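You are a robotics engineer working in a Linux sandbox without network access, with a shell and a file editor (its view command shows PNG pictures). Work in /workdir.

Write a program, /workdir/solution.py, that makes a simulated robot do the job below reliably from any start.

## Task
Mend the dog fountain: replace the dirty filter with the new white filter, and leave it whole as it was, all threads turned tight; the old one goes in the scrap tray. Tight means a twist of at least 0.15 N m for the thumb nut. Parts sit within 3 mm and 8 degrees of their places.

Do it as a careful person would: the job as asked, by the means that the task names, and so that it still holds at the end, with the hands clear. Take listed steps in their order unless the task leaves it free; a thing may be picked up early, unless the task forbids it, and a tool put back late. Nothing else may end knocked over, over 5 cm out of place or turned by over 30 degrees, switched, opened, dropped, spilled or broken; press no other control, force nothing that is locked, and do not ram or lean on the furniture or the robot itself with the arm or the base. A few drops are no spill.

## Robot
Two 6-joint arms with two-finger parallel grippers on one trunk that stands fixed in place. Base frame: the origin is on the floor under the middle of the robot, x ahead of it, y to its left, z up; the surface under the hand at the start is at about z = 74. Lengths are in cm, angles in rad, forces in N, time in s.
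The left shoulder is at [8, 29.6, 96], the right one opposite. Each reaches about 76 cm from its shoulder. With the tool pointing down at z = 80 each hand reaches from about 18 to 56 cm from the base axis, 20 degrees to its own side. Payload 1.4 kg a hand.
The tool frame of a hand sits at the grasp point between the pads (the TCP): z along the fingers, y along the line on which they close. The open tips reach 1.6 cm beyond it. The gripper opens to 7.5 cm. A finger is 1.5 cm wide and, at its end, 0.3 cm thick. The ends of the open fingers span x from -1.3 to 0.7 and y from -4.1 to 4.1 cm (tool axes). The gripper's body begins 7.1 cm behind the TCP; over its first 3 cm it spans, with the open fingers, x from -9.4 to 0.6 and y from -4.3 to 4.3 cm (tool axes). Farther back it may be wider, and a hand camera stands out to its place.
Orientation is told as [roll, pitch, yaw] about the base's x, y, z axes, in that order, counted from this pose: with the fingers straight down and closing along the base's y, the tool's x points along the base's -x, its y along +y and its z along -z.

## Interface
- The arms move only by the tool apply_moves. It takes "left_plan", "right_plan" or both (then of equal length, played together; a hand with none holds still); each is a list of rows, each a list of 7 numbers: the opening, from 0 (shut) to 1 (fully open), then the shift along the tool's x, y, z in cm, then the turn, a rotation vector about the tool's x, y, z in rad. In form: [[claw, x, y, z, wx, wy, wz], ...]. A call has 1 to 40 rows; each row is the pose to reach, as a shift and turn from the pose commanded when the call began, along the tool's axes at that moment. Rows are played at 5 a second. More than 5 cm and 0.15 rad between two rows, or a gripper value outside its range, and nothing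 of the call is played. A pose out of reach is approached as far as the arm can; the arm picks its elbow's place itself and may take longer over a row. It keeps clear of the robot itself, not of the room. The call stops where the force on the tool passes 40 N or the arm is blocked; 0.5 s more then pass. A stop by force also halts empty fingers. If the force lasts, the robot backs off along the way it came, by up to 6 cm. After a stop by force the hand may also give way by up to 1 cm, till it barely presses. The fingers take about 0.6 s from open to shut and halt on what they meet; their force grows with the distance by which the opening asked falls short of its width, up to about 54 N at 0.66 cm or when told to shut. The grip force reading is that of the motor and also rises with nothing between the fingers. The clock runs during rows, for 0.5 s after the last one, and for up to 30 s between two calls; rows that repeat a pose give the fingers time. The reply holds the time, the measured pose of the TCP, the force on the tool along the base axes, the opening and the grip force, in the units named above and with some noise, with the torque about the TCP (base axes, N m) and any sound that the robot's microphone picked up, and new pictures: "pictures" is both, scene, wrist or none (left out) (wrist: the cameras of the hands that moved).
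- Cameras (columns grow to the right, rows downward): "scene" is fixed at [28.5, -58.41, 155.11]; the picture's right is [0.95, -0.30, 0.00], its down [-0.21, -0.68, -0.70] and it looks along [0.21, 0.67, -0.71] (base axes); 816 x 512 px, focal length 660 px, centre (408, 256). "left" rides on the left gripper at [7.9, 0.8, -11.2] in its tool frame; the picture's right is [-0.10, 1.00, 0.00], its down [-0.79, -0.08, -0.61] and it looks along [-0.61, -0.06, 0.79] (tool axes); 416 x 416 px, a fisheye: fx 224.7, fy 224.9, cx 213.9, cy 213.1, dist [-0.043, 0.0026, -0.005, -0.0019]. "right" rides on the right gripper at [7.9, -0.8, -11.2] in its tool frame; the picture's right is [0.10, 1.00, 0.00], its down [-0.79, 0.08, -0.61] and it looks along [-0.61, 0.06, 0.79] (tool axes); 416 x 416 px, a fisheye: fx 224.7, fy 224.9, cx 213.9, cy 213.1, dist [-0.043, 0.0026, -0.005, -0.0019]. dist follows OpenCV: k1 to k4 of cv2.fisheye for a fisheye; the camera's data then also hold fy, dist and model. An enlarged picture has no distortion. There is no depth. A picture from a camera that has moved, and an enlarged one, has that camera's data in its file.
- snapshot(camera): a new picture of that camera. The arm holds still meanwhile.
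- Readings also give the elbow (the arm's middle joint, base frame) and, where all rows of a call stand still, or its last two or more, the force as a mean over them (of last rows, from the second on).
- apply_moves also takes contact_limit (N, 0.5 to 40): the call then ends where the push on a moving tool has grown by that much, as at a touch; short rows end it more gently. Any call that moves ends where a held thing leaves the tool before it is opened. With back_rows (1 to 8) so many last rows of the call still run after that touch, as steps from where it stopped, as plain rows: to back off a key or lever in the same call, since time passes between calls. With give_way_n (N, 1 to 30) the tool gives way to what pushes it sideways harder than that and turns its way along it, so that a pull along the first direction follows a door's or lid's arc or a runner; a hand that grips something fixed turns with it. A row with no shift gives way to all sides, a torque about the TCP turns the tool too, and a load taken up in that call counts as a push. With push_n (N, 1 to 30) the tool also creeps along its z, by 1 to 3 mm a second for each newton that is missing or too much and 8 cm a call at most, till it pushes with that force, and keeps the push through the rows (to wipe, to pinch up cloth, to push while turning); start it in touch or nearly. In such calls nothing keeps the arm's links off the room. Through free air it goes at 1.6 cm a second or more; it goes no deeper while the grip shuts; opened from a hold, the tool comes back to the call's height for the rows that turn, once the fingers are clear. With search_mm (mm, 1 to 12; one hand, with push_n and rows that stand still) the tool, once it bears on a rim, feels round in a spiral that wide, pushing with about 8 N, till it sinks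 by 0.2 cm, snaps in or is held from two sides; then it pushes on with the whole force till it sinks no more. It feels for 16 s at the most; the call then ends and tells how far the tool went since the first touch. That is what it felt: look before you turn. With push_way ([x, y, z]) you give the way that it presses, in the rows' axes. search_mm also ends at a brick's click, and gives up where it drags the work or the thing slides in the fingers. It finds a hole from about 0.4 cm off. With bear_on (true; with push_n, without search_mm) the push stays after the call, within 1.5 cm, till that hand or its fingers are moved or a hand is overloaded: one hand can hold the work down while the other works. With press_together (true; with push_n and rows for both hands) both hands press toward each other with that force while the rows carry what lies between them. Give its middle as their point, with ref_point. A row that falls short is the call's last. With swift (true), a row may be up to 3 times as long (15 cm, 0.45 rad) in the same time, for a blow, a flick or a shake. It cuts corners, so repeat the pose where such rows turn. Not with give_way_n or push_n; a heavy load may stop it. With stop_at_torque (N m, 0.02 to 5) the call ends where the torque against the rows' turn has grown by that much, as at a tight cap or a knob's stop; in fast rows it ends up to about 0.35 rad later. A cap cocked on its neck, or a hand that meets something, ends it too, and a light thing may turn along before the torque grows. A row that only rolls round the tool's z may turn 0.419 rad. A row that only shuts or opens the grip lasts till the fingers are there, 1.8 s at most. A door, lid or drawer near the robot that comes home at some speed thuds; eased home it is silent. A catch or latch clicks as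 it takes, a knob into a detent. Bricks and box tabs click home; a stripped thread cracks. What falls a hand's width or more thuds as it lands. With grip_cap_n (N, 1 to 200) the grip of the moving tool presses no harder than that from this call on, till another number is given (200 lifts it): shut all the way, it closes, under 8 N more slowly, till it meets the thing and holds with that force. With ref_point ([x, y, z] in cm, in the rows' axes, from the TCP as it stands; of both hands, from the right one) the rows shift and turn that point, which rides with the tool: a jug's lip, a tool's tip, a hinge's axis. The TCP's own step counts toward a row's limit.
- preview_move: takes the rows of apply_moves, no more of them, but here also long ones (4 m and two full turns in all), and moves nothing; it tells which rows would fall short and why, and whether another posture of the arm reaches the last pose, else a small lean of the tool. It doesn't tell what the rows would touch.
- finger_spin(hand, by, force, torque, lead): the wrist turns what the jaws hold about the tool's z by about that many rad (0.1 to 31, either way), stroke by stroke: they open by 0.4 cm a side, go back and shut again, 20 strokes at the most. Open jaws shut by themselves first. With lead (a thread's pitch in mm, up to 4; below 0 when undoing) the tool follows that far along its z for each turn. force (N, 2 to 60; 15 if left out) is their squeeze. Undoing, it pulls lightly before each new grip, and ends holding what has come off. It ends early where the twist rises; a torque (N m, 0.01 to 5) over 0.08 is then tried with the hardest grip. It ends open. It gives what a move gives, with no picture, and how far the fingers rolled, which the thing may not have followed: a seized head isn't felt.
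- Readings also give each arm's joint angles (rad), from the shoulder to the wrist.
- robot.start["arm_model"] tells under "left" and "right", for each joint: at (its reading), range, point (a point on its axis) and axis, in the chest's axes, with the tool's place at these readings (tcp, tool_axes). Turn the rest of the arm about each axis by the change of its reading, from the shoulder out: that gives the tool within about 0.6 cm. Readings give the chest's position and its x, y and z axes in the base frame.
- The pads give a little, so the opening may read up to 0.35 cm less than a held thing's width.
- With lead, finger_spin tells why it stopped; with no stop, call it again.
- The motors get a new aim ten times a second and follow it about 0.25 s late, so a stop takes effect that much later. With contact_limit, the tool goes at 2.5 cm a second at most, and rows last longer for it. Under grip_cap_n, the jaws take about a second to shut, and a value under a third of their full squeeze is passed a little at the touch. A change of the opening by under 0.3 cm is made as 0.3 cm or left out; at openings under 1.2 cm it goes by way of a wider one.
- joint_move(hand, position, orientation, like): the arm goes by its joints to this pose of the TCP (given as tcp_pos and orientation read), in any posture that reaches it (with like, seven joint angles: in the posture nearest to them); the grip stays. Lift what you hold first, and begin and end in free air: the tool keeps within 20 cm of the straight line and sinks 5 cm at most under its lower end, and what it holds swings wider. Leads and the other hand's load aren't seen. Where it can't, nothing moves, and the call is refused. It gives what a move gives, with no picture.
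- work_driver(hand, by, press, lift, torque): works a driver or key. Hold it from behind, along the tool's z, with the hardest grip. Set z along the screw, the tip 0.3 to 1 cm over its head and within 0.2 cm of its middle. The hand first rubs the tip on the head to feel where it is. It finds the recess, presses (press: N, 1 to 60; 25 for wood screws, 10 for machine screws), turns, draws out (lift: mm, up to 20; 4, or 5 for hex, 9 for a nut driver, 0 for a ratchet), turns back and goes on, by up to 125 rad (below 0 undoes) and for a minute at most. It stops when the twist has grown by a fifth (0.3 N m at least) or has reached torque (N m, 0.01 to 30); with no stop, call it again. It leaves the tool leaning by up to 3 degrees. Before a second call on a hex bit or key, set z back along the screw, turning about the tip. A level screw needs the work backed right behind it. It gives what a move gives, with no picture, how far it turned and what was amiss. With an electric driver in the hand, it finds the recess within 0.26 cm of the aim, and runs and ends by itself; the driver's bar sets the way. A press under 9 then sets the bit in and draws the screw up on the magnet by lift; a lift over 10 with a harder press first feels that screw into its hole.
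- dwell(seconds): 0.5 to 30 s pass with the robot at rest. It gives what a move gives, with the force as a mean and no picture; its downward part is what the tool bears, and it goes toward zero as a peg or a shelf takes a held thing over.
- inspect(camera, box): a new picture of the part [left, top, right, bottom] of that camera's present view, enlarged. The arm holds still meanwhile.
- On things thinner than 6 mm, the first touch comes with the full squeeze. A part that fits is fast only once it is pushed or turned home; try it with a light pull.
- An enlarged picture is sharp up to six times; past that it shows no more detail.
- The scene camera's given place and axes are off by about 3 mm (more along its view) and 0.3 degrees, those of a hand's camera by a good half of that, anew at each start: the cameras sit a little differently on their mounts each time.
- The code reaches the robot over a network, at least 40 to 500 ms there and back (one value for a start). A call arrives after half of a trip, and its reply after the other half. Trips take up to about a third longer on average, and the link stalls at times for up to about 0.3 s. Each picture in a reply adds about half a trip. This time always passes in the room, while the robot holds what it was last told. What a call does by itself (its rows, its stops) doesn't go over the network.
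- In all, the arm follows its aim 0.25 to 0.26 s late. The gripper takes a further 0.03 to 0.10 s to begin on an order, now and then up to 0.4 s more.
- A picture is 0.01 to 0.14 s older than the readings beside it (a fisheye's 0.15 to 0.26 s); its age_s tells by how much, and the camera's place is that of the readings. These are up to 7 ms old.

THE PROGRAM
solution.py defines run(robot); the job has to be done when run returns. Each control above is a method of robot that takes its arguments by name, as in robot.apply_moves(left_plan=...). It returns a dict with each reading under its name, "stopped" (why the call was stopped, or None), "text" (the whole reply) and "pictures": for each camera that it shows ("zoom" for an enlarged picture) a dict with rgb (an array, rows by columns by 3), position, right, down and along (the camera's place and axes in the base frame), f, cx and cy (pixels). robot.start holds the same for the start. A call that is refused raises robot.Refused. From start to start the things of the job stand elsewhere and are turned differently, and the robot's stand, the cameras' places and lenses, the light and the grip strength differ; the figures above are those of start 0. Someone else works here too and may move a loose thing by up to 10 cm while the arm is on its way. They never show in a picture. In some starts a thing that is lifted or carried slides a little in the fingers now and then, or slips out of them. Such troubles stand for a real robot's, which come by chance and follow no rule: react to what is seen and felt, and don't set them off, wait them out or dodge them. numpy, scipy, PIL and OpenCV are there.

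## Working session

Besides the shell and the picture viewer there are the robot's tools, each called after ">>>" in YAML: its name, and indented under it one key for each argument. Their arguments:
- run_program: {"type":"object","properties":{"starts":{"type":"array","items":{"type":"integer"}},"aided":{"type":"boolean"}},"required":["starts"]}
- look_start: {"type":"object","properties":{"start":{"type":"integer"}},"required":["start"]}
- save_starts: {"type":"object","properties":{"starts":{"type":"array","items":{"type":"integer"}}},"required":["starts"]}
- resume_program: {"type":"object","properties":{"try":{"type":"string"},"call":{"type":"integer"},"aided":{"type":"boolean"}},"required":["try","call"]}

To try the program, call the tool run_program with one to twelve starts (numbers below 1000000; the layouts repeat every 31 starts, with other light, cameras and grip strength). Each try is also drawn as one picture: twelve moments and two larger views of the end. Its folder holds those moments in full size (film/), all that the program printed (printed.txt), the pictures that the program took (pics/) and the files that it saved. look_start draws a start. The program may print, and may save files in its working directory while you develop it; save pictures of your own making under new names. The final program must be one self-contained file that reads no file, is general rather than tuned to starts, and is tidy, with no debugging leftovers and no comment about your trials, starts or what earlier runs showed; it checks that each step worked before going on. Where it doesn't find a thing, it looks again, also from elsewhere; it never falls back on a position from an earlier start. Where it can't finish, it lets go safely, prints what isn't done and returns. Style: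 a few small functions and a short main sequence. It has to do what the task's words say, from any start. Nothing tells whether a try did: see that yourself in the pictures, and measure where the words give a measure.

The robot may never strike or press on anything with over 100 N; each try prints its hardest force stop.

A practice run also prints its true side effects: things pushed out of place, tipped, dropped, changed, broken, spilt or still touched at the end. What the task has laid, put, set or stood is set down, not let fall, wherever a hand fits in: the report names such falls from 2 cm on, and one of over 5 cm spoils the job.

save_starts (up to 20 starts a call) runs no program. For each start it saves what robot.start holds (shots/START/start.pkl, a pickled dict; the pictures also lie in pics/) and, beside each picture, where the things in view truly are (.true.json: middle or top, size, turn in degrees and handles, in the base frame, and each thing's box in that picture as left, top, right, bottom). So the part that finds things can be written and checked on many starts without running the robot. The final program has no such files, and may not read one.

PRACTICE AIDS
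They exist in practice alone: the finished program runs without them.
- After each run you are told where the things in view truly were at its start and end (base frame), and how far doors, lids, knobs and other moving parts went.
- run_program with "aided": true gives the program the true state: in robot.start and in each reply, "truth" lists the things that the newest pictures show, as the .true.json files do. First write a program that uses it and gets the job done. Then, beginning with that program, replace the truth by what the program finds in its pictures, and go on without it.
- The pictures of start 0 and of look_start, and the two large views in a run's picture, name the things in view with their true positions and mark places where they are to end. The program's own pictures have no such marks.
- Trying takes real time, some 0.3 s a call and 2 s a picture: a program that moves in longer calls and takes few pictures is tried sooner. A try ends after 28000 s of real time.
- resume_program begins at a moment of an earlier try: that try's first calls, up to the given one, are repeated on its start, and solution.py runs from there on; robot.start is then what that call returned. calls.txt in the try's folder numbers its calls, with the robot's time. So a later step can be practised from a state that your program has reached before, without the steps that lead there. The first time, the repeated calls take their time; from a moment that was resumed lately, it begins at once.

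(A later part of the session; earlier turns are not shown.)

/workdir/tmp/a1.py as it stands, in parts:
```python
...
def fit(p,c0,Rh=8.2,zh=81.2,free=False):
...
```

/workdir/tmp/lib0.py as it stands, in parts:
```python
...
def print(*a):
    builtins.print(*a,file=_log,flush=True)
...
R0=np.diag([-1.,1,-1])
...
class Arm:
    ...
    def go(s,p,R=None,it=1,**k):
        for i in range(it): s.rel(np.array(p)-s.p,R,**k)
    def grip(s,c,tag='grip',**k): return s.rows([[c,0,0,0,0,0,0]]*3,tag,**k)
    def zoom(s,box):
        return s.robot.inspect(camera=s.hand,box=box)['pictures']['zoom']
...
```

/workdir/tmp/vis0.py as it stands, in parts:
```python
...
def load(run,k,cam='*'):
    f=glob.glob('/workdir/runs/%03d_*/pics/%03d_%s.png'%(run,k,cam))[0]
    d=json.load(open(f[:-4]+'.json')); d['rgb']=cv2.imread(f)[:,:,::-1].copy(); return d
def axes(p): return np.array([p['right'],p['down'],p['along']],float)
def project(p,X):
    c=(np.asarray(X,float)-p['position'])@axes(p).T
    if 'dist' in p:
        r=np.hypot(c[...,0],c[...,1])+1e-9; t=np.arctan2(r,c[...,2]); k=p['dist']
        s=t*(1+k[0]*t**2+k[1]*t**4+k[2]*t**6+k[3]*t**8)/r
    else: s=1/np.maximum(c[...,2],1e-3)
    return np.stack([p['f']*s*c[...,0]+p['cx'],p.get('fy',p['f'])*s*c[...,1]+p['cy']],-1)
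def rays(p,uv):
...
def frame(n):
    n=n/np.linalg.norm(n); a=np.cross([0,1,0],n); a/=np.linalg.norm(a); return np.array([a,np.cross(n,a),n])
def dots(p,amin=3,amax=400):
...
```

>>> run_program:
  starts: [0,5,13,18]
  aided: true

```text
start 0: the program ran to its end; ended at 59 s after 57 calls; force stops 0; side effects: none; picture: runs/010_start0/film.png
truly, at the start (base frame, cm): fountain tub middle [56.4, 17.9, 80.3], turned -123.0 degrees; white filter middle [33.4, -6.8, 75.5], turned 62.0 degrees; steel drinking tray middle [56.4, 17.9, 82.7], turned -123.0 degrees; fountain spout middle [56.4, 17.9, 86.1], turned -123.0 degrees; scrap top [48.8, -15.4, 74.4], turned -51.0 degrees; china owl middle [48.5, -1.0, 78.6], turned -79.0 degrees; scrap tray middle [48.8, -15.4, 75.5], turned -51.0 degrees; china duck middle [36.5, 56.9, 77.6], turned -86.0 degrees
truly, at the end (base frame, cm): fountain tub middle [56.4, 17.9, 80.3], turned -123.0 degrees; white filter middle [33.4, -6.8, 75.5], turned 62.0 degrees; steel drinking tray middle [56.4, 17.9, 82.7], turned -123.0 degrees; fountain spout middle [56.4, 17.9, 86.1], turned -123.0 degrees; scrap top [48.8, -15.4, 74.4], turned -51.0 degrees; china owl middle [48.5, -1.0, 78.6], turned -79.0 degrees; china duck middle [36.5, 56.9, 77.6], turned -86.0 degrees; scrap tray middle [48.8, -15.4, 75.5], turned -51.0 degrees; fountain leaflet middle [83.5, 22.3, 87.3], turned -86.0 degrees

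start 5: the program ran to its end; ended at 65 s after 58 calls; force stops 0; side effects: none; picture: runs/010_start5/film.png
truly, at the start (base frame, cm): fountain tub middle [48.8, 36.9, 80.3], turned -121.0 degrees; white filter middle [38.0, 15.6, 75.5], turned 145.0 degrees; steel drinking tray middle [48.8, 36.9, 82.7], turned -121.0 degrees; fountain spout middle [48.8, 36.9, 86.1], turned -121.0 degrees; scrap top [55.0, -4.7, 74.4], turned -121.0 degrees; scrap tray middle [55.0, -4.7, 75.5], turned -121.0 degrees; china duck middle [36.5, 67.0, 77.6], turned -86.0 degrees; china owl middle [48.5, 9.0, 78.6], turned -79.0 degrees
truly, at the end (base frame, cm): fountain tub middle [48.8, 36.9, 80.3], turned -121.0 degrees; white filter middle [38.0, 15.6, 75.5], turned 145.0 degrees; steel drinking tray middle [48.8, 36.9, 82.7], turned -121.0 degrees; fountain spout middle [48.8, 36.9, 86.1], turned -121.0 degrees; scrap top [55.0, -4.7, 74.4], turned -121.0 degrees; china owl middle [48.5, 9.0, 78.6], turned -79.0 degrees; scrap tray middle [55.0, -4.7, 75.5], turned -121.0 degrees; china duck middle [36.5, 67.0, 77.6], turned -86.0 degrees; fountain leaflet middle [84.7, 34.1, 87.3], turned -91.0 degrees

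start 13: the program ran to its end; ended at 65 s after 57 calls; force stops 0; side effects: none; picture: runs/010_start13/film.png
truly, at the start (base frame, cm): fountain tub middle [44.9, 20.3, 80.3], turned -109.0 degrees; white filter middle [44.0, -3.6, 75.5], turned -176.0 degrees; steel drinking tray middle [44.9, 20.3, 82.7], turned -109.0 degrees; fountain spout middle [44.9, 20.3, 86.1], turned -109.0 degrees; scrap top [55.8, -27.3, 74.4], turned -116.0 degrees; china duck middle [36.5, 47.0, 77.6], turned -86.0 degrees; china owl middle [48.5, -11.0, 78.6], turned -79.0 degrees
truly, at the end (base frame, cm): fountain tub middle [44.9, 20.3, 80.3], turned -109.0 degrees; white filter middle [44.0, -3.6, 75.5], turned -176.0 degrees; steel drinking tray middle [44.9, 20.3, 82.7], turned -109.0 degrees; fountain spout middle [44.9, 20.3, 86.1], turned -109.0 degrees; china duck middle [36.5, 47.0, 77.6], turned -86.0 degrees; china owl middle [48.5, -11.0, 78.6], turned -79.0 degrees; fountain leaflet middle [81.8, 19.8, 87.3], turned -96.0 degrees

start 18: the program ran to its end; ended at 67 s after 57 calls; force stops 0; side effects: none; picture: runs/010_start18/film.png
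truly, at the start (base frame, cm): fountain tub middle [56.0, 13.3, 80.3], turned -27.0 degrees; white filter middle [41.6, -5.4, 75.5], turned -81.0 degrees; steel drinking tray middle [56.0, 13.3, 82.7], turned -27.0 degrees; fountain spout middle [56.0, 13.3, 86.1], turned -27.0 degrees; scrap top [47.4, -26.4, 74.4], turned -83.0 degrees; china duck middle [41.5, 46.9, 77.6], turned -86.0 degrees; china owl middle [53.5, -11.0, 78.6], turned -79.0 degrees; scrap tray middle [47.4, -26.4, 75.5], turned -83.0 degrees
truly, at the end (base frame, cm): fountain tub middle [56.0, 13.3, 80.3], turned -27.0 degrees; white filter middle [41.6, -5.4, 75.5], turned -81.0 degrees; steel drinking tray middle [56.0, 13.3, 82.7], turned -27.0 degrees; fountain spout middle [56.0, 13.3, 86.1], turned -27.0 degrees; scrap top [47.4, -26.4, 74.4], turned -83.0 degrees; china owl middle [53.5, -11.0, 78.6], turned -79.0 degrees; china duck middle [41.5, 46.9, 77.6], turned -86.0 degrees; scrap tray middle [47.4, -26.4, 75.5], turned -83.0 degrees; fountain leaflet middle [88.8, 7.6, 87.3], turned -84.0 degrees
```

```bash
cd /workdir; ls runs; cat > tmp/a2.py <<'EOF'
import sys,pickle; sys.path.insert(0,'/workdir/tmp')
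from vis0 import *
from a1 import fit
from scipy.signal import fftconvolve
def guess(p,c,Rh=8.18,zh=81.2):
    uv=dots(p,2); ry=rays(p,uv); o=np.array(p['position']); k=ry[:,2]<-0.1
    X=(o+ry*((zh-o[2])/ry[:,2])[:,None])[k,:2]
    g=np.stack(np.meshgrid(np.arange(-6,6,0.2),np.arange(-6,6,0.2)),-1).reshape(-1,2)+c
    sc=np.exp(-((np.linalg.norm(X[None]-g[:,None],axis=2)-Rh)/0.6)**2).sum(1); return g[sc.argmax()]
ALL={}
for f in sorted(glob.glob('/workdir/runs/01[0-3]*/d.pkl')):
    M,D=pickle.load(open(f,'rb')); print(f); ALL[f]=(M,[])
    tr=[t for d in D for t in d[4] if t['name']=='steel drinking tray'][0]
    for tag,h,r,p,T in D:
        for k in ('position','right','down','along'): p[k]=np.array(p[k])
        try: x,n,e=fit(p,guess(p,tr['centre'][:2]),8.18)
        except Exception as ex: print(tag,'fail'); continue
        if e>0.3 or n<10: print(tag,'bad',n); continue
        dy=(np.degrees(x[5])-tr['yaw']+5)%10-5
        F=frame(np.array([x[3],x[4],1])); F=Rot.from_euler('z',-dy,degrees=True).as_matrix()@F
        tcp=np.array(r[h+'_tcp_pos']); true=F@(tcp-x[:3])+[*tr['centre'][:2],81.2]
        w=Rot.from_matrix(F).as_rotvec(); Rt=Rot.from_euler('xyz',r[h+'_orientation']).as_matrix()@np.diag([-1,1,-1])
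        print('%-7s'%tag,h[0],n,'dp',true-tcp,'w',np.degrees(w).round(1),'w_tool',np.degrees(Rt.T@w).round(1))
        ALL[f][1].append((h,r[h+'_joint angles'],tcp,Rt,true-tcp,w))
pickle.dump(ALL,open('/workdir/tmp/err.pkl','wb'))
EOF
python3 tmp/a2.py 2>&1 | grep -v Warn
```

```text
001_start0
004_start19
005_start19
006_start19
007_start19
008_start19
009_start19
010_start0
010_start13
010_start18
010_start5
  ph=np.angle(np.exp(36j*ang).mean())/36; idx=np.round((ang-ph)/(2*np.pi/36))
  ret = ret.dtype.type(ret / rcount)
/workdir/runs/010_start0/d.pkl
vert bad 2
back bad 17
back25  l 19 dp [-0.46 -0.    0.8 ] w [-0.1 -3.7 -1.7] w_tool [ 0.  -3.6  1.9]
over    l 31 dp [-0.51  0.06  0.81] w [-0.4 -4.1 -1.7] w_tool [ 0.1 -4.1  1.8]
low     l 29 dp [-0.52 -0.    0.65] w [-0.2 -3.8 -1.8] w_tool [ 0.2 -3.7  1.9]
y+      l 29 dp [-0.59 -0.22  0.78] w [-0.6 -3.4 -1.7] w_tool [ 2.6 -2.8  0.7]
y-      l 29 dp [-0.22  0.12  0.76] w [-0.6 -4.5 -1.5] w_tool [-2.4 -3.1  2.8]
low     l 30 dp [-0.52  0.16  0.66] w [-0.3 -3.7 -1.8] w_tool [ 0.2 -3.7  1.8]
t35     l 27 dp [-0.63  0.15  0.89] w [ 0.1 -3.9 -1.6] w_tool [ 0.1 -3.7  1.9]
left bad 16
left2 bad 3
back    l 16 dp [-0.34 -0.11  0.52] w [-1.  -4.1 -2. ] w_tool [ 0.4 -4.2  2. ]
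right bad 17
right2 bad 3
a bad 4
b       r 15 dp [-0.03  0.16  0.55] w [-0.3 -0.5  0.8] w_tool [ 0.1 -0.1 -1. ]
c       r 22 dp [-0.26  0.02  0.37] w [-0.1 -0.9  0.5] w_tool [ 0.2 -0.6 -0.8]
d       r 29 dp [-0.42 -0.04  0.37] w [-0.1 -1.   0.5] w_tool [-0.  -0.7 -0.9]
/workdir/runs/010_start13/d.pkl
vert    l 13 dp [-0.17  0.01  0.07] w [-0.4  1.7  1.1] w_tool [ 0.4  1.7 -1.1]
back    l 24 dp [-0.25  0.17 -0.13] w [-0.5  1.7  1.4] w_tool [ 0.6  1.5 -1.6]
back25  l 23 dp [-0.29  0.1  -0.4 ] w [-0.7  1.7  0.6] w_tool [ 0.8  1.5 -1. ]
over    l 33 dp [-0.2   0.26 -0.36] w [-0.7  1.9  0.8] w_tool [ 0.7  1.7 -1.2]
low     l 31 dp [-0.22  0.17 -0.36] w [-0.7  1.8  0.6] w_tool [ 0.7  1.6 -1. ]
y+      l 31 dp [-0.1   0.25 -0.39] w [-0.8  1.8  0.8] w_tool [-0.4  1.9 -0.7]
y-      l 31 dp [-0.21  0.23 -0.28] w [-0.7  1.9  0.9] w_tool [ 1.4  0.5 -1.6]
low     l 31 dp [-0.22  0.23 -0.47] w [-0.8  2.   0.7] w_tool [ 0.9  1.8 -1.1]
t35     l 31 dp [-0.16  0.24 -0.55] w [-0.8  1.9  0.5] w_tool [ 0.7  1.7 -1.1]
left    l 28 dp [-0.2   0.02 -0.27] w [-1.4  1.5  0.9] w_tool [ 0.7  1.7 -1.3]
left2 bad 2
back    l 23 dp [-0.27  0.02 -0.13] w [-0.8  1.6  0.8] w_tool [ 1.   1.3 -1. ]
right   l 29 dp [-0.17  0.52 -0.37] w [-0.3  2.   0.8] w_tool [ 0.9  1.6 -1.2]
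right2  l 30 dp [-0.17  0.53 -0.36] w [-0.3  2.   0.8] w_tool [ 0.9  1.6 -1.2]
a bad 3
b bad 6
c       r 10 dp [-0.   -0.28 -0.21] w [-2.   1.  -3.1] w_tool [2.3 2.2 2.1]
d       r 10 dp [-0.59 -0.74 -0.56] w [ 1.2 -0.  -2.4] w_tool [ 1.5 -1.   2. ]
/workdir/runs/010_start18/d.pkl
vert bad 2
back bad 8
back25 bad 13
over    l 26 dp [ 0.02 -0.11 -0.03] w [ 3.1 -1.  -1.6] w_tool [-2.3  0.   2.8]
low     l 27 dp [ 0.01 -0.12 -0.19] w [ 3.2 -0.7 -1.7] w_tool [-2.2  0.4  2.9]
y+      l 26 dp [-0.04  0.04  0.02] w [ 3.  -0.2 -1.8] w_tool [-1.7 -1.3  2.8]
y-      l 27 dp [ 0.18 -0.24 -0.07] w [ 2.9 -1.3 -1.9] w_tool [-1.6  1.8  2.8]
low     l 28 dp [ 0.07  0.06 -0.2 ] w [ 3.1 -0.6 -1.6] w_tool [-2.1  0.4  2.8]
t35     l 28 dp [ 0.01 -0.02 -0.11] w [ 3.3 -0.7 -1.1] w_tool [-2.1  0.4  2.8]
left    l 10 dp [ 0.02 -0.13 -0.11] w [ 3.2  0.4 -1.7] w_tool [-2.1  0.6  2.9]
left2 fail
back bad 7
right bad 14
right2 bad 13
a bad 1
b       r 10 dp [-0.93  0.15  0.31] w [ 1.1 -1.7 -2.4] w_tool [ 1.3 -2.   2.1]
c bad 17
d       r 15 dp [-1.04  0.16  0.27] w [ 2.  -0.1 -2. ] w_tool [ 0.9 -1.4  2.3]
/workdir/runs/010_start5/d.pkl
vert    l 14 dp [-0.1  -0.33  0.11] w [-1.4  1.8 -0.6] w_tool [1.4 1.8 0.6]
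back    l 22 dp [-0.25 -0.1   0.05] w [-0.8  2.6 -0.6] w_tool [0.5 2.7 0.5]
back25  l 29 dp [-0.29 -0.07 -0.4 ] w [-0.9  2.7 -0.7] w_tool [0.7 2.8 0.4]
over    l 33 dp [-0.26 -0.19 -0.38] w [-0.8  2.6 -0.8] w_tool [0.7 2.7 0.6]
low     l 30 dp [-0.25 -0.12 -0.37] w [-0.8  2.7 -0.7] w_tool [0.6 2.8 0.5]
y+      l 30 dp [-0.19 -0.12 -0.3 ] w [-0.7  2.8 -0.7] w_tool [-1.2  2.4  1.3]
y-      l 30 dp [-0.2  -0.21 -0.36] w [-1.1  2.6 -0.6] w_tool [ 2.4  1.6 -0.4]
low     l 30 dp [-0.22 -0.13 -0.48] w [-0.9  2.8 -0.8] w_tool [0.7 2.9 0.6]
t35     l 29 dp [-0.23 -0.06 -0.65] w [-0.7  2.7 -0.7] w_tool [0.6 2.8 0.4]
left    l 30 dp [-0.14 -0.45 -0.42] w [-1.8  2.3 -0.5] w_tool [0.7 2.9 0.3]
left2 bad 7
back    l 23 dp [-0.19 -0.27  0.08] w [-0.9  2.5 -1. ] w_tool [0.7 2.7 0.9]
right   l 32 dp [-0.3   0.5  -0.33] w [ 0.3  2.7 -0.7] w_tool [0.5 2.7 0.5]
right2 bad 9
a fail
b bad 2
c bad 3
d bad 3
```

```bash
cd /workdir; cat tmp/lib0.py > solution.py; sed -n '/^def axes/,/^def rays/p' tmp/vis0.py | head -n -1 >> solution.py; cat >> solution.py <<'EOF'
def run(robot):
    L=Arm(robot,'left')
    cam=robot.start['pictures']['scene']
    p=np.array([36,40,100.]); d=p-cam['position']; d/=np.linalg.norm(d)
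    R=Rot.from_euler('x',np.arcsin(d[2])*-1*0+np.arctan2(-d[2],-d[1])).as_matrix()@R0
    L.go(p,R,it=3)
    u=project(cam,L.p-2*L.R[:,2])
    z=robot.inspect(camera='scene',box=[int(u[0]-120),int(u[1]-75),int(u[0]+120),int(u[1]+75)])['pictures']['zoom']
    im=z['rgb'].copy(); im=(255*(im/255.)**0.55).astype(np.uint8)
    for x in range(-4,3):
        for zz in range(-4,3):
            q=project(z,L.p+L.R@[x,3.9,zz]); cv2.circle(im,(int(q[0]),int(q[1])),3 if (x,zz)==(0,0) else 1,(255,0,0),-1)
    cv2.imwrite('side.png',im[:,:,::-1]); print(L.R, d)
    D=[]
    for c in (1,0.7,0.4,0):
        L.grip(c); D.append((dict(L.r,pictures=0),L.zoom([140,140,290,290])))
    pickle.dump(D,open('d.pkl','wb'))
EOF
```

```text
(no output)
```

>>> run_program:
  starts: [12]

```text
start 12: the program ran to its end; ended at 11 s after 12 calls; force stops 0; side effects: none; picture: runs/011_start12/film.png
truly, at the start (base frame, cm): fountain tub middle [49.2, 19.9, 80.3], turned -89.0 degrees; white filter middle [37.9, -2.3, 75.5], turned 77.0 degrees; steel drinking tray middle [49.2, 19.9, 82.7], turned -89.0 degrees; fountain spout middle [49.2, 19.9, 86.1], turned -89.0 degrees; scrap top [60.3, -16.8, 74.4], turned -69.0 degrees; china owl middle [48.5, -1.0, 78.6], turned -79.0 degrees; china duck middle [36.5, 57.0, 77.6], turned -86.0 degrees; scrap tray middle [60.3, -16.8, 75.5], turned -69.0 degrees
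truly, at the end (base frame, cm): fountain tub middle [49.2, 19.9, 80.3], turned -89.0 degrees; white filter middle [37.9, -2.3, 75.5], turned 77.0 degrees; steel drinking tray middle [49.2, 19.9, 82.7], turned -89.0 degrees; fountain spout middle [49.2, 19.9, 86.1], turned -89.0 degrees; scrap top [60.3, -16.8, 74.4], turned -69.0 degrees; china duck middle [36.5, 57.0, 77.6], turned -86.0 degrees; china owl middle [48.5, -1.0, 78.6], turned -79.0 degrees; scrap tray middle [60.3, -16.8, 75.5], turned -69.0 degrees
```

View /workdir/runs/011_start12/side.png

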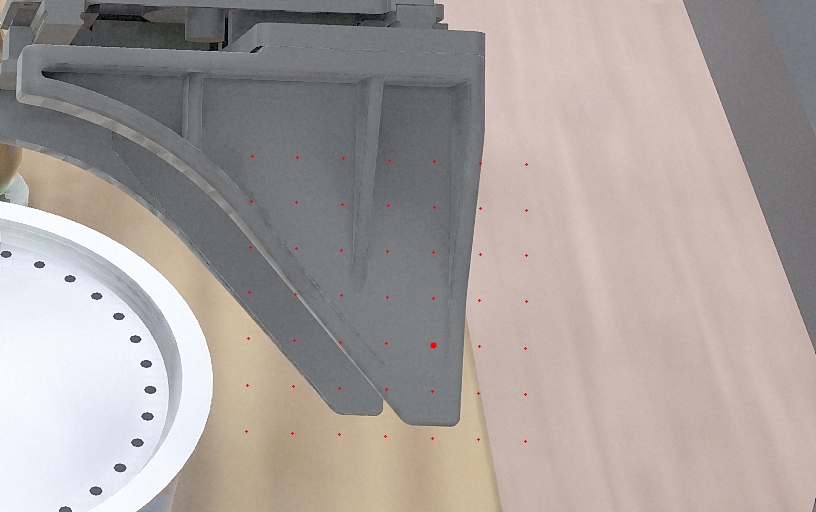

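```bash
cd /workdir; cat > tmp/a3.py <<'EOF'
import sys,pickle; sys.path.insert(0,'/workdir/tmp')
from vis0 import *
R0=np.diag([-1.,1,-1])
tiles=[]
for s in range(0,24):
    d=pickle.load(open(f'/workdir/shots/{s}/start.pkl','rb')); h='left'; p=d['pictures'][h]
    R=Rot.from_euler('xyz',d[h+'_orientation']).as_matrix()@R0; t=np.array(d[h+'_tcp_pos'])
    if s<3: print((np.array(p['position'])-t)@R, p['f'],p['cx'],p['cy'],p['dist'],d['pictures']['right']['f'],d['pictures']['right']['cx'])
    row=[]
    for sy in (-1,1):
        u=project(p,t+R@[0.6,sy*3.75,1.6])
        M=np.array([[6,0,-6*u[0]+60],[0,6,-6*u[1]+50]]); im=cv2.warpAffine(p['rgb'],M,(120,140),flags=cv2.INTER_CUBIC)
        cv2.circle(im,(60,50),2,(255,0,0),-1); row.append(im)
    tiles.append(np.hstack(row))
cv2.imwrite('/workdir/tmp/m.png',np.vstack([np.hstack(tiles[i:i+6]) for i in range(0,24,6)])[:,:,::-1])
EOF
python3 tmp/a3.py
```

```text
[  7.82   0.74 -11.3 ] 224.7 213.9 213.1 [-0.04  0.   -0.01 -0.  ] 224.7 213.9
[  7.89   0.83 -11.33] 224.7 213.9 213.1 [-0.04  0.   -0.01 -0.  ] 224.7 213.9
[  7.93   0.79 -11.28] 224.7 213.9 213.1 [-0.04  0.   -0.01 -0.  ] 224.7 213.9
```

View /workdir/tmp/m.png

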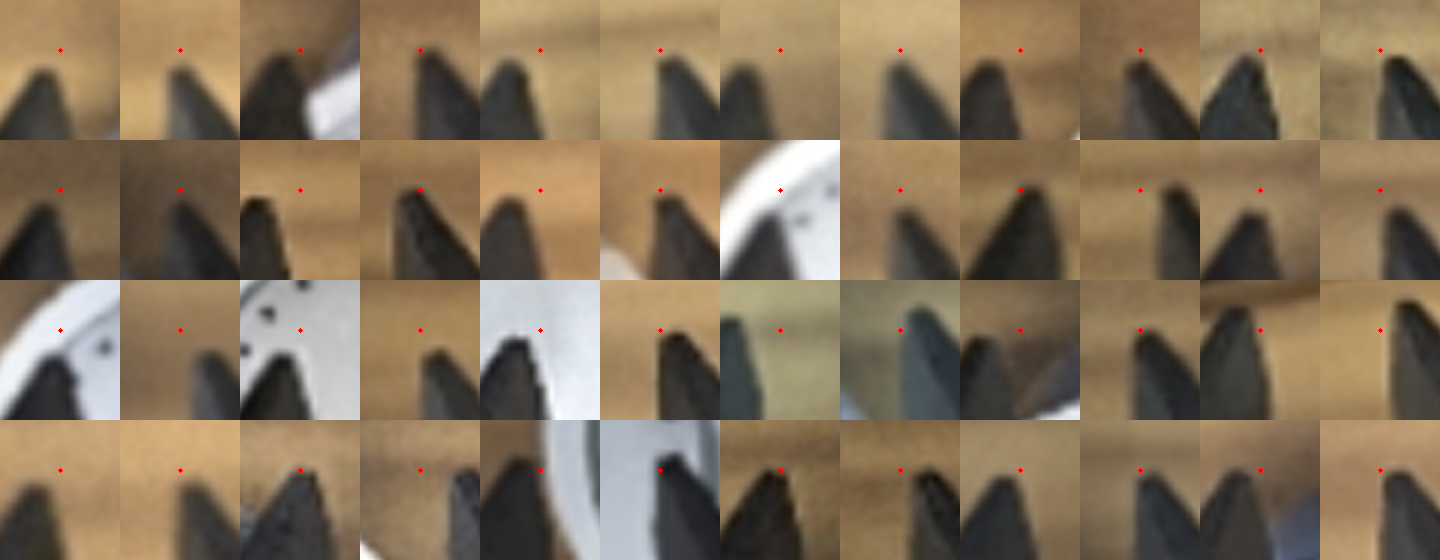

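```bash
cd /workdir; cat > tmp/a3.py <<'EOF'
import sys,pickle; sys.path.insert(0,'/workdir/tmp')
from vis0 import *
R0=np.diag([-1.,1,-1])
def tip(gray,u,k=6,half=14):
    M=np.array([[k,0,k*(half-u[0])],[0,k,k*(half-u[1])]]); im=cv2.warpAffine(gray,M,(2*half*k,2*half*k),flags=cv2.INTER_CUBIC)
    lo,hi=np.percentile(im[-4*k:],10),np.median(im[:8*k])
    if hi<1.8*lo+10 or im[:6*k].min()<(lo+hi)/2: return None
    n,lab,st,_=cv2.connectedComponentsWithStats((im<(lo+hi)/2).astype(np.uint8))
    i=1+st[1:,4].argmax(); top=st[i,1]
    ys,xs=np.nonzero(lab[top:top+3*k]==i)
    if np.ptp(xs)>7*k: return None
    return u+(np.array([xs.mean(),top])/k-half)
res={'left':[],'right':[]}
for s in range(40):
    d=pickle.load(open(f'/workdir/shots/{s}/start.pkl','rb'))
    for h in res:
        p=d['pictures'][h]; R=Rot.from_euler('xyz',d[h+'_orientation']).as_matrix()@R0; t=np.array(d[h+'_tcp_pos'])
        g=p['rgb'][...,0].astype(np.float32)
        us=[tip(g,project(p,t+R@[0.55,sy*3.9,1.55])) for sy in (-1,1)]
        if us[0] is None or us[1] is None: continue
        o=(np.array(p['position'])-t)@R; r=rays(p,us)@R
        P=[np.array([0.55,sy*3.9,1.55]) for sy in (-1,1)]
        A=sum(np.eye(3)-np.outer(x,x) for x in r); b=sum((np.eye(3)-np.outer(x,x))@q for x,q in zip(r,P)); c=np.linalg.solve(A,b)
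        e=np.linalg.norm(np.cross(r[0],P[0]-c))
        res[h].append([*((c-o)@(axes(p)@R).T),e,*(c-o),*c,*o,p['f']])
for h in res:
    a=np.array(res[h]); print(h,len(a)); print('mean',a.mean(0)); print('med ',np.median(a,0)); print('std ',a.std(0)); print('max',abs(a).max(0)[:4])
EOF
python3 tmp/a3.py
```

```text
left 28
mean [  0.01  -0.03   0.17   0.02  -0.08   0.     0.15   7.8    0.77 -11.15   7.89   0.77 -11.3  224.7 ]
med  [  0.04  -0.04   0.21   0.01  -0.09   0.03   0.19   7.8    0.77 -11.1    7.87   0.77 -11.3  224.7 ]
std  [0.17 0.13 0.41 0.02 0.23 0.17 0.36 0.22 0.16 0.36 0.04 0.04 0.02 0.  ]
max [0.49 0.43 1.54 0.11]
right 25
mean [  0.11   0.09   0.23   0.01  -0.2    0.13   0.13   7.71  -0.68 -11.03   7.91  -0.8  -11.16 224.7 ]
med  [  0.13   0.09   0.23   0.01  -0.21   0.14   0.16   7.67  -0.67 -10.99   7.92  -0.83 -11.16 224.7 ]
std  [0.11 0.15 0.21 0.01 0.18 0.11 0.19 0.15 0.1  0.18 0.07 0.06 0.02 0.  ]
max [0.38 0.44 0.53 0.04]
```

```bash
cd /workdir; cat > tmp/a4.py <<'EOF'
import sys,pickle; sys.path.insert(0,'/workdir/tmp')
from vis0 import *
from a1 import fit
from scipy.ndimage import maximum_filter
def ring_scores(p,c,F,rs,zs,arc=(0,360),n=120):
    im=cv2.GaussianBlur(p['rgb'].astype(np.float32),(0,0),0.8)
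    gx=cv2.Sobel(im,-1,1,0)/8; gy=cv2.Sobel(im,-1,0,1)/8
    d=(np.array(p['position'])-c)@F.T; a0=np.arctan2(d[1],d[0])
    a=a0+np.radians(np.linspace(*arc,n)); U=np.cos(a)[:,None]*F[0]+np.sin(a)[:,None]*F[1]; Tn=np.cross(F[2],U)
    X=c+rs[:,None,None,None]*U+zs[None,:,None,None]*F[2]
    uv=project(p,X); t=project(p,X+0.01*Tn)-uv; t/=np.linalg.norm(t,axis=-1,keepdims=True)
    g=0
    for ch in range(3):
        sx=map_coordinates(gx[...,ch],[uv[...,1],uv[...,0]],order=1); sy=map_coordinates(gy[...,ch],[uv[...,1],uv[...,0]],order=1)
        g=g+(sx*t[...,1]-sy*t[...,0])**2
    return np.minimum(np.sqrt(g),25).mean(-1)
def peaks(p,c,F,r,z,arc=(0,360),k=5,z0=0):
    rs=np.arange(*r,0.02); zs=np.arange(*z,0.02); S=ring_scores(p,c,F,rs,zs-z0,arc)
    i,j=np.nonzero(S==maximum_filter(S,9)); o=np.argsort(-S[i,j])[:k]
    return ' '.join('(r%.2f z%.2f s%.0f)'%(rs[i[q]],zs[j[q]],S[i[q],j[q]]) for q in o)
if __name__=='__main__':
  for run,k,c in [(1,4,(56.4,17.9)),(4,6,(45.8,20.4)),(7,34,(46,20.6)),(7,48,(46,20.4))]:
    p=load(run,k); x,n,e=fit(p,np.array(c),8.18); F=frame(np.array([x[3],x[4],1]))
    print(run,k,x[:3]); print('  rim',peaks(p,x[:3],F,(8.4,11),(80.5,83),z0=81.2))
    print('  mid',peaks(p,x[:3],F,(0.1,2.6),(81.5,88),z0=81.2,k=7))
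    print('  near',peaks(p,x[:3],F,(0.5,2.6),(81.5,88),arc=(-80,80),z0=81.2,k=7))
EOF
python3 tmp/a4.py
```

```text
1 4 [56.54 18.09 81.21]
  rim (r10.32 z81.94 s25) (r10.32 z81.96 s25) (r10.32 z81.98 s25) (r10.34 z81.92 s25) (r10.32 z82.00 s25)
  mid (r0.14 z87.28 s25) (r0.16 z87.34 s25) (r0.16 z87.32 s25) (r0.16 z87.30 s25) (r0.16 z87.28 s25) (r0.16 z87.26 s25) (r0.14 z87.32 s25)
  near (r1.38 z84.68 s24) (r1.66 z84.44 s24) (r1.44 z84.10 s24) (r0.54 z83.70 s22) (r1.32 z84.42 s22) (r0.90 z84.02 s22) (r0.50 z83.24 s21)
4 6 [45.14 21.03 80.86]
  rim (r9.26 z82.00 s12) (r8.60 z81.72 s12) (r9.94 z82.88 s10) (r10.00 z82.58 s10) (r8.40 z82.62 s7)
  mid (r0.94 z81.50 s6) (r1.86 z83.90 s3) (r1.96 z84.16 s3) (r2.06 z84.42 s3) (r2.02 z84.32 s3) (r0.10 z81.52 s3) (r2.56 z85.76 s3)
  near (r0.94 z81.50 s13) (r1.92 z83.38 s5) (r2.00 z82.74 s4) (r1.96 z82.60 s4) (r2.02 z82.86 s4) (r2.12 z83.14 s4) (r2.14 z83.26 s4)
7 34 [46.48 21.03 81.27]
  rim (r9.32 z81.84 s12) (r8.78 z81.34 s11) (r8.86 z81.04 s11) (r8.84 z81.14 s11) (r10.26 z82.08 s9)
  mid (r0.12 z87.96 s23) (r0.60 z86.88 s20) (r1.60 z84.40 s19) (r0.12 z82.32 s18) (r1.48 z84.84 s17) (r0.68 z87.18 s17) (r1.40 z84.56 s17)
  near (r0.78 z84.54 s22) (r0.52 z83.58 s20) (r0.58 z86.82 s19) (r0.50 z84.10 s18) (r0.82 z85.16 s18) (r0.70 z87.22 s17) (r1.80 z82.30 s15)
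7 48 [46.3  20.64 81.28]
  rim (r9.34 z81.78 s16) (r9.24 z82.14 s16) (r8.82 z81.20 s14) (r9.92 z82.62 s10) (r10.76 z81.34 s9)
  mid (r1.60 z84.36 s20) (r0.10 z87.70 s19) (r0.54 z86.72 s18) (r0.12 z82.56 s17) (r1.46 z84.80 s16) (r1.40 z84.54 s15) (r0.62 z84.02 s15)
  near (r0.60 z83.94 s19) (r0.74 z84.38 s19) (r0.50 z83.64 s18) (r0.64 z84.56 s17) (r0.58 z86.82 s16) (r0.78 z85.00 s15) (r0.50 z84.12 s15)
```

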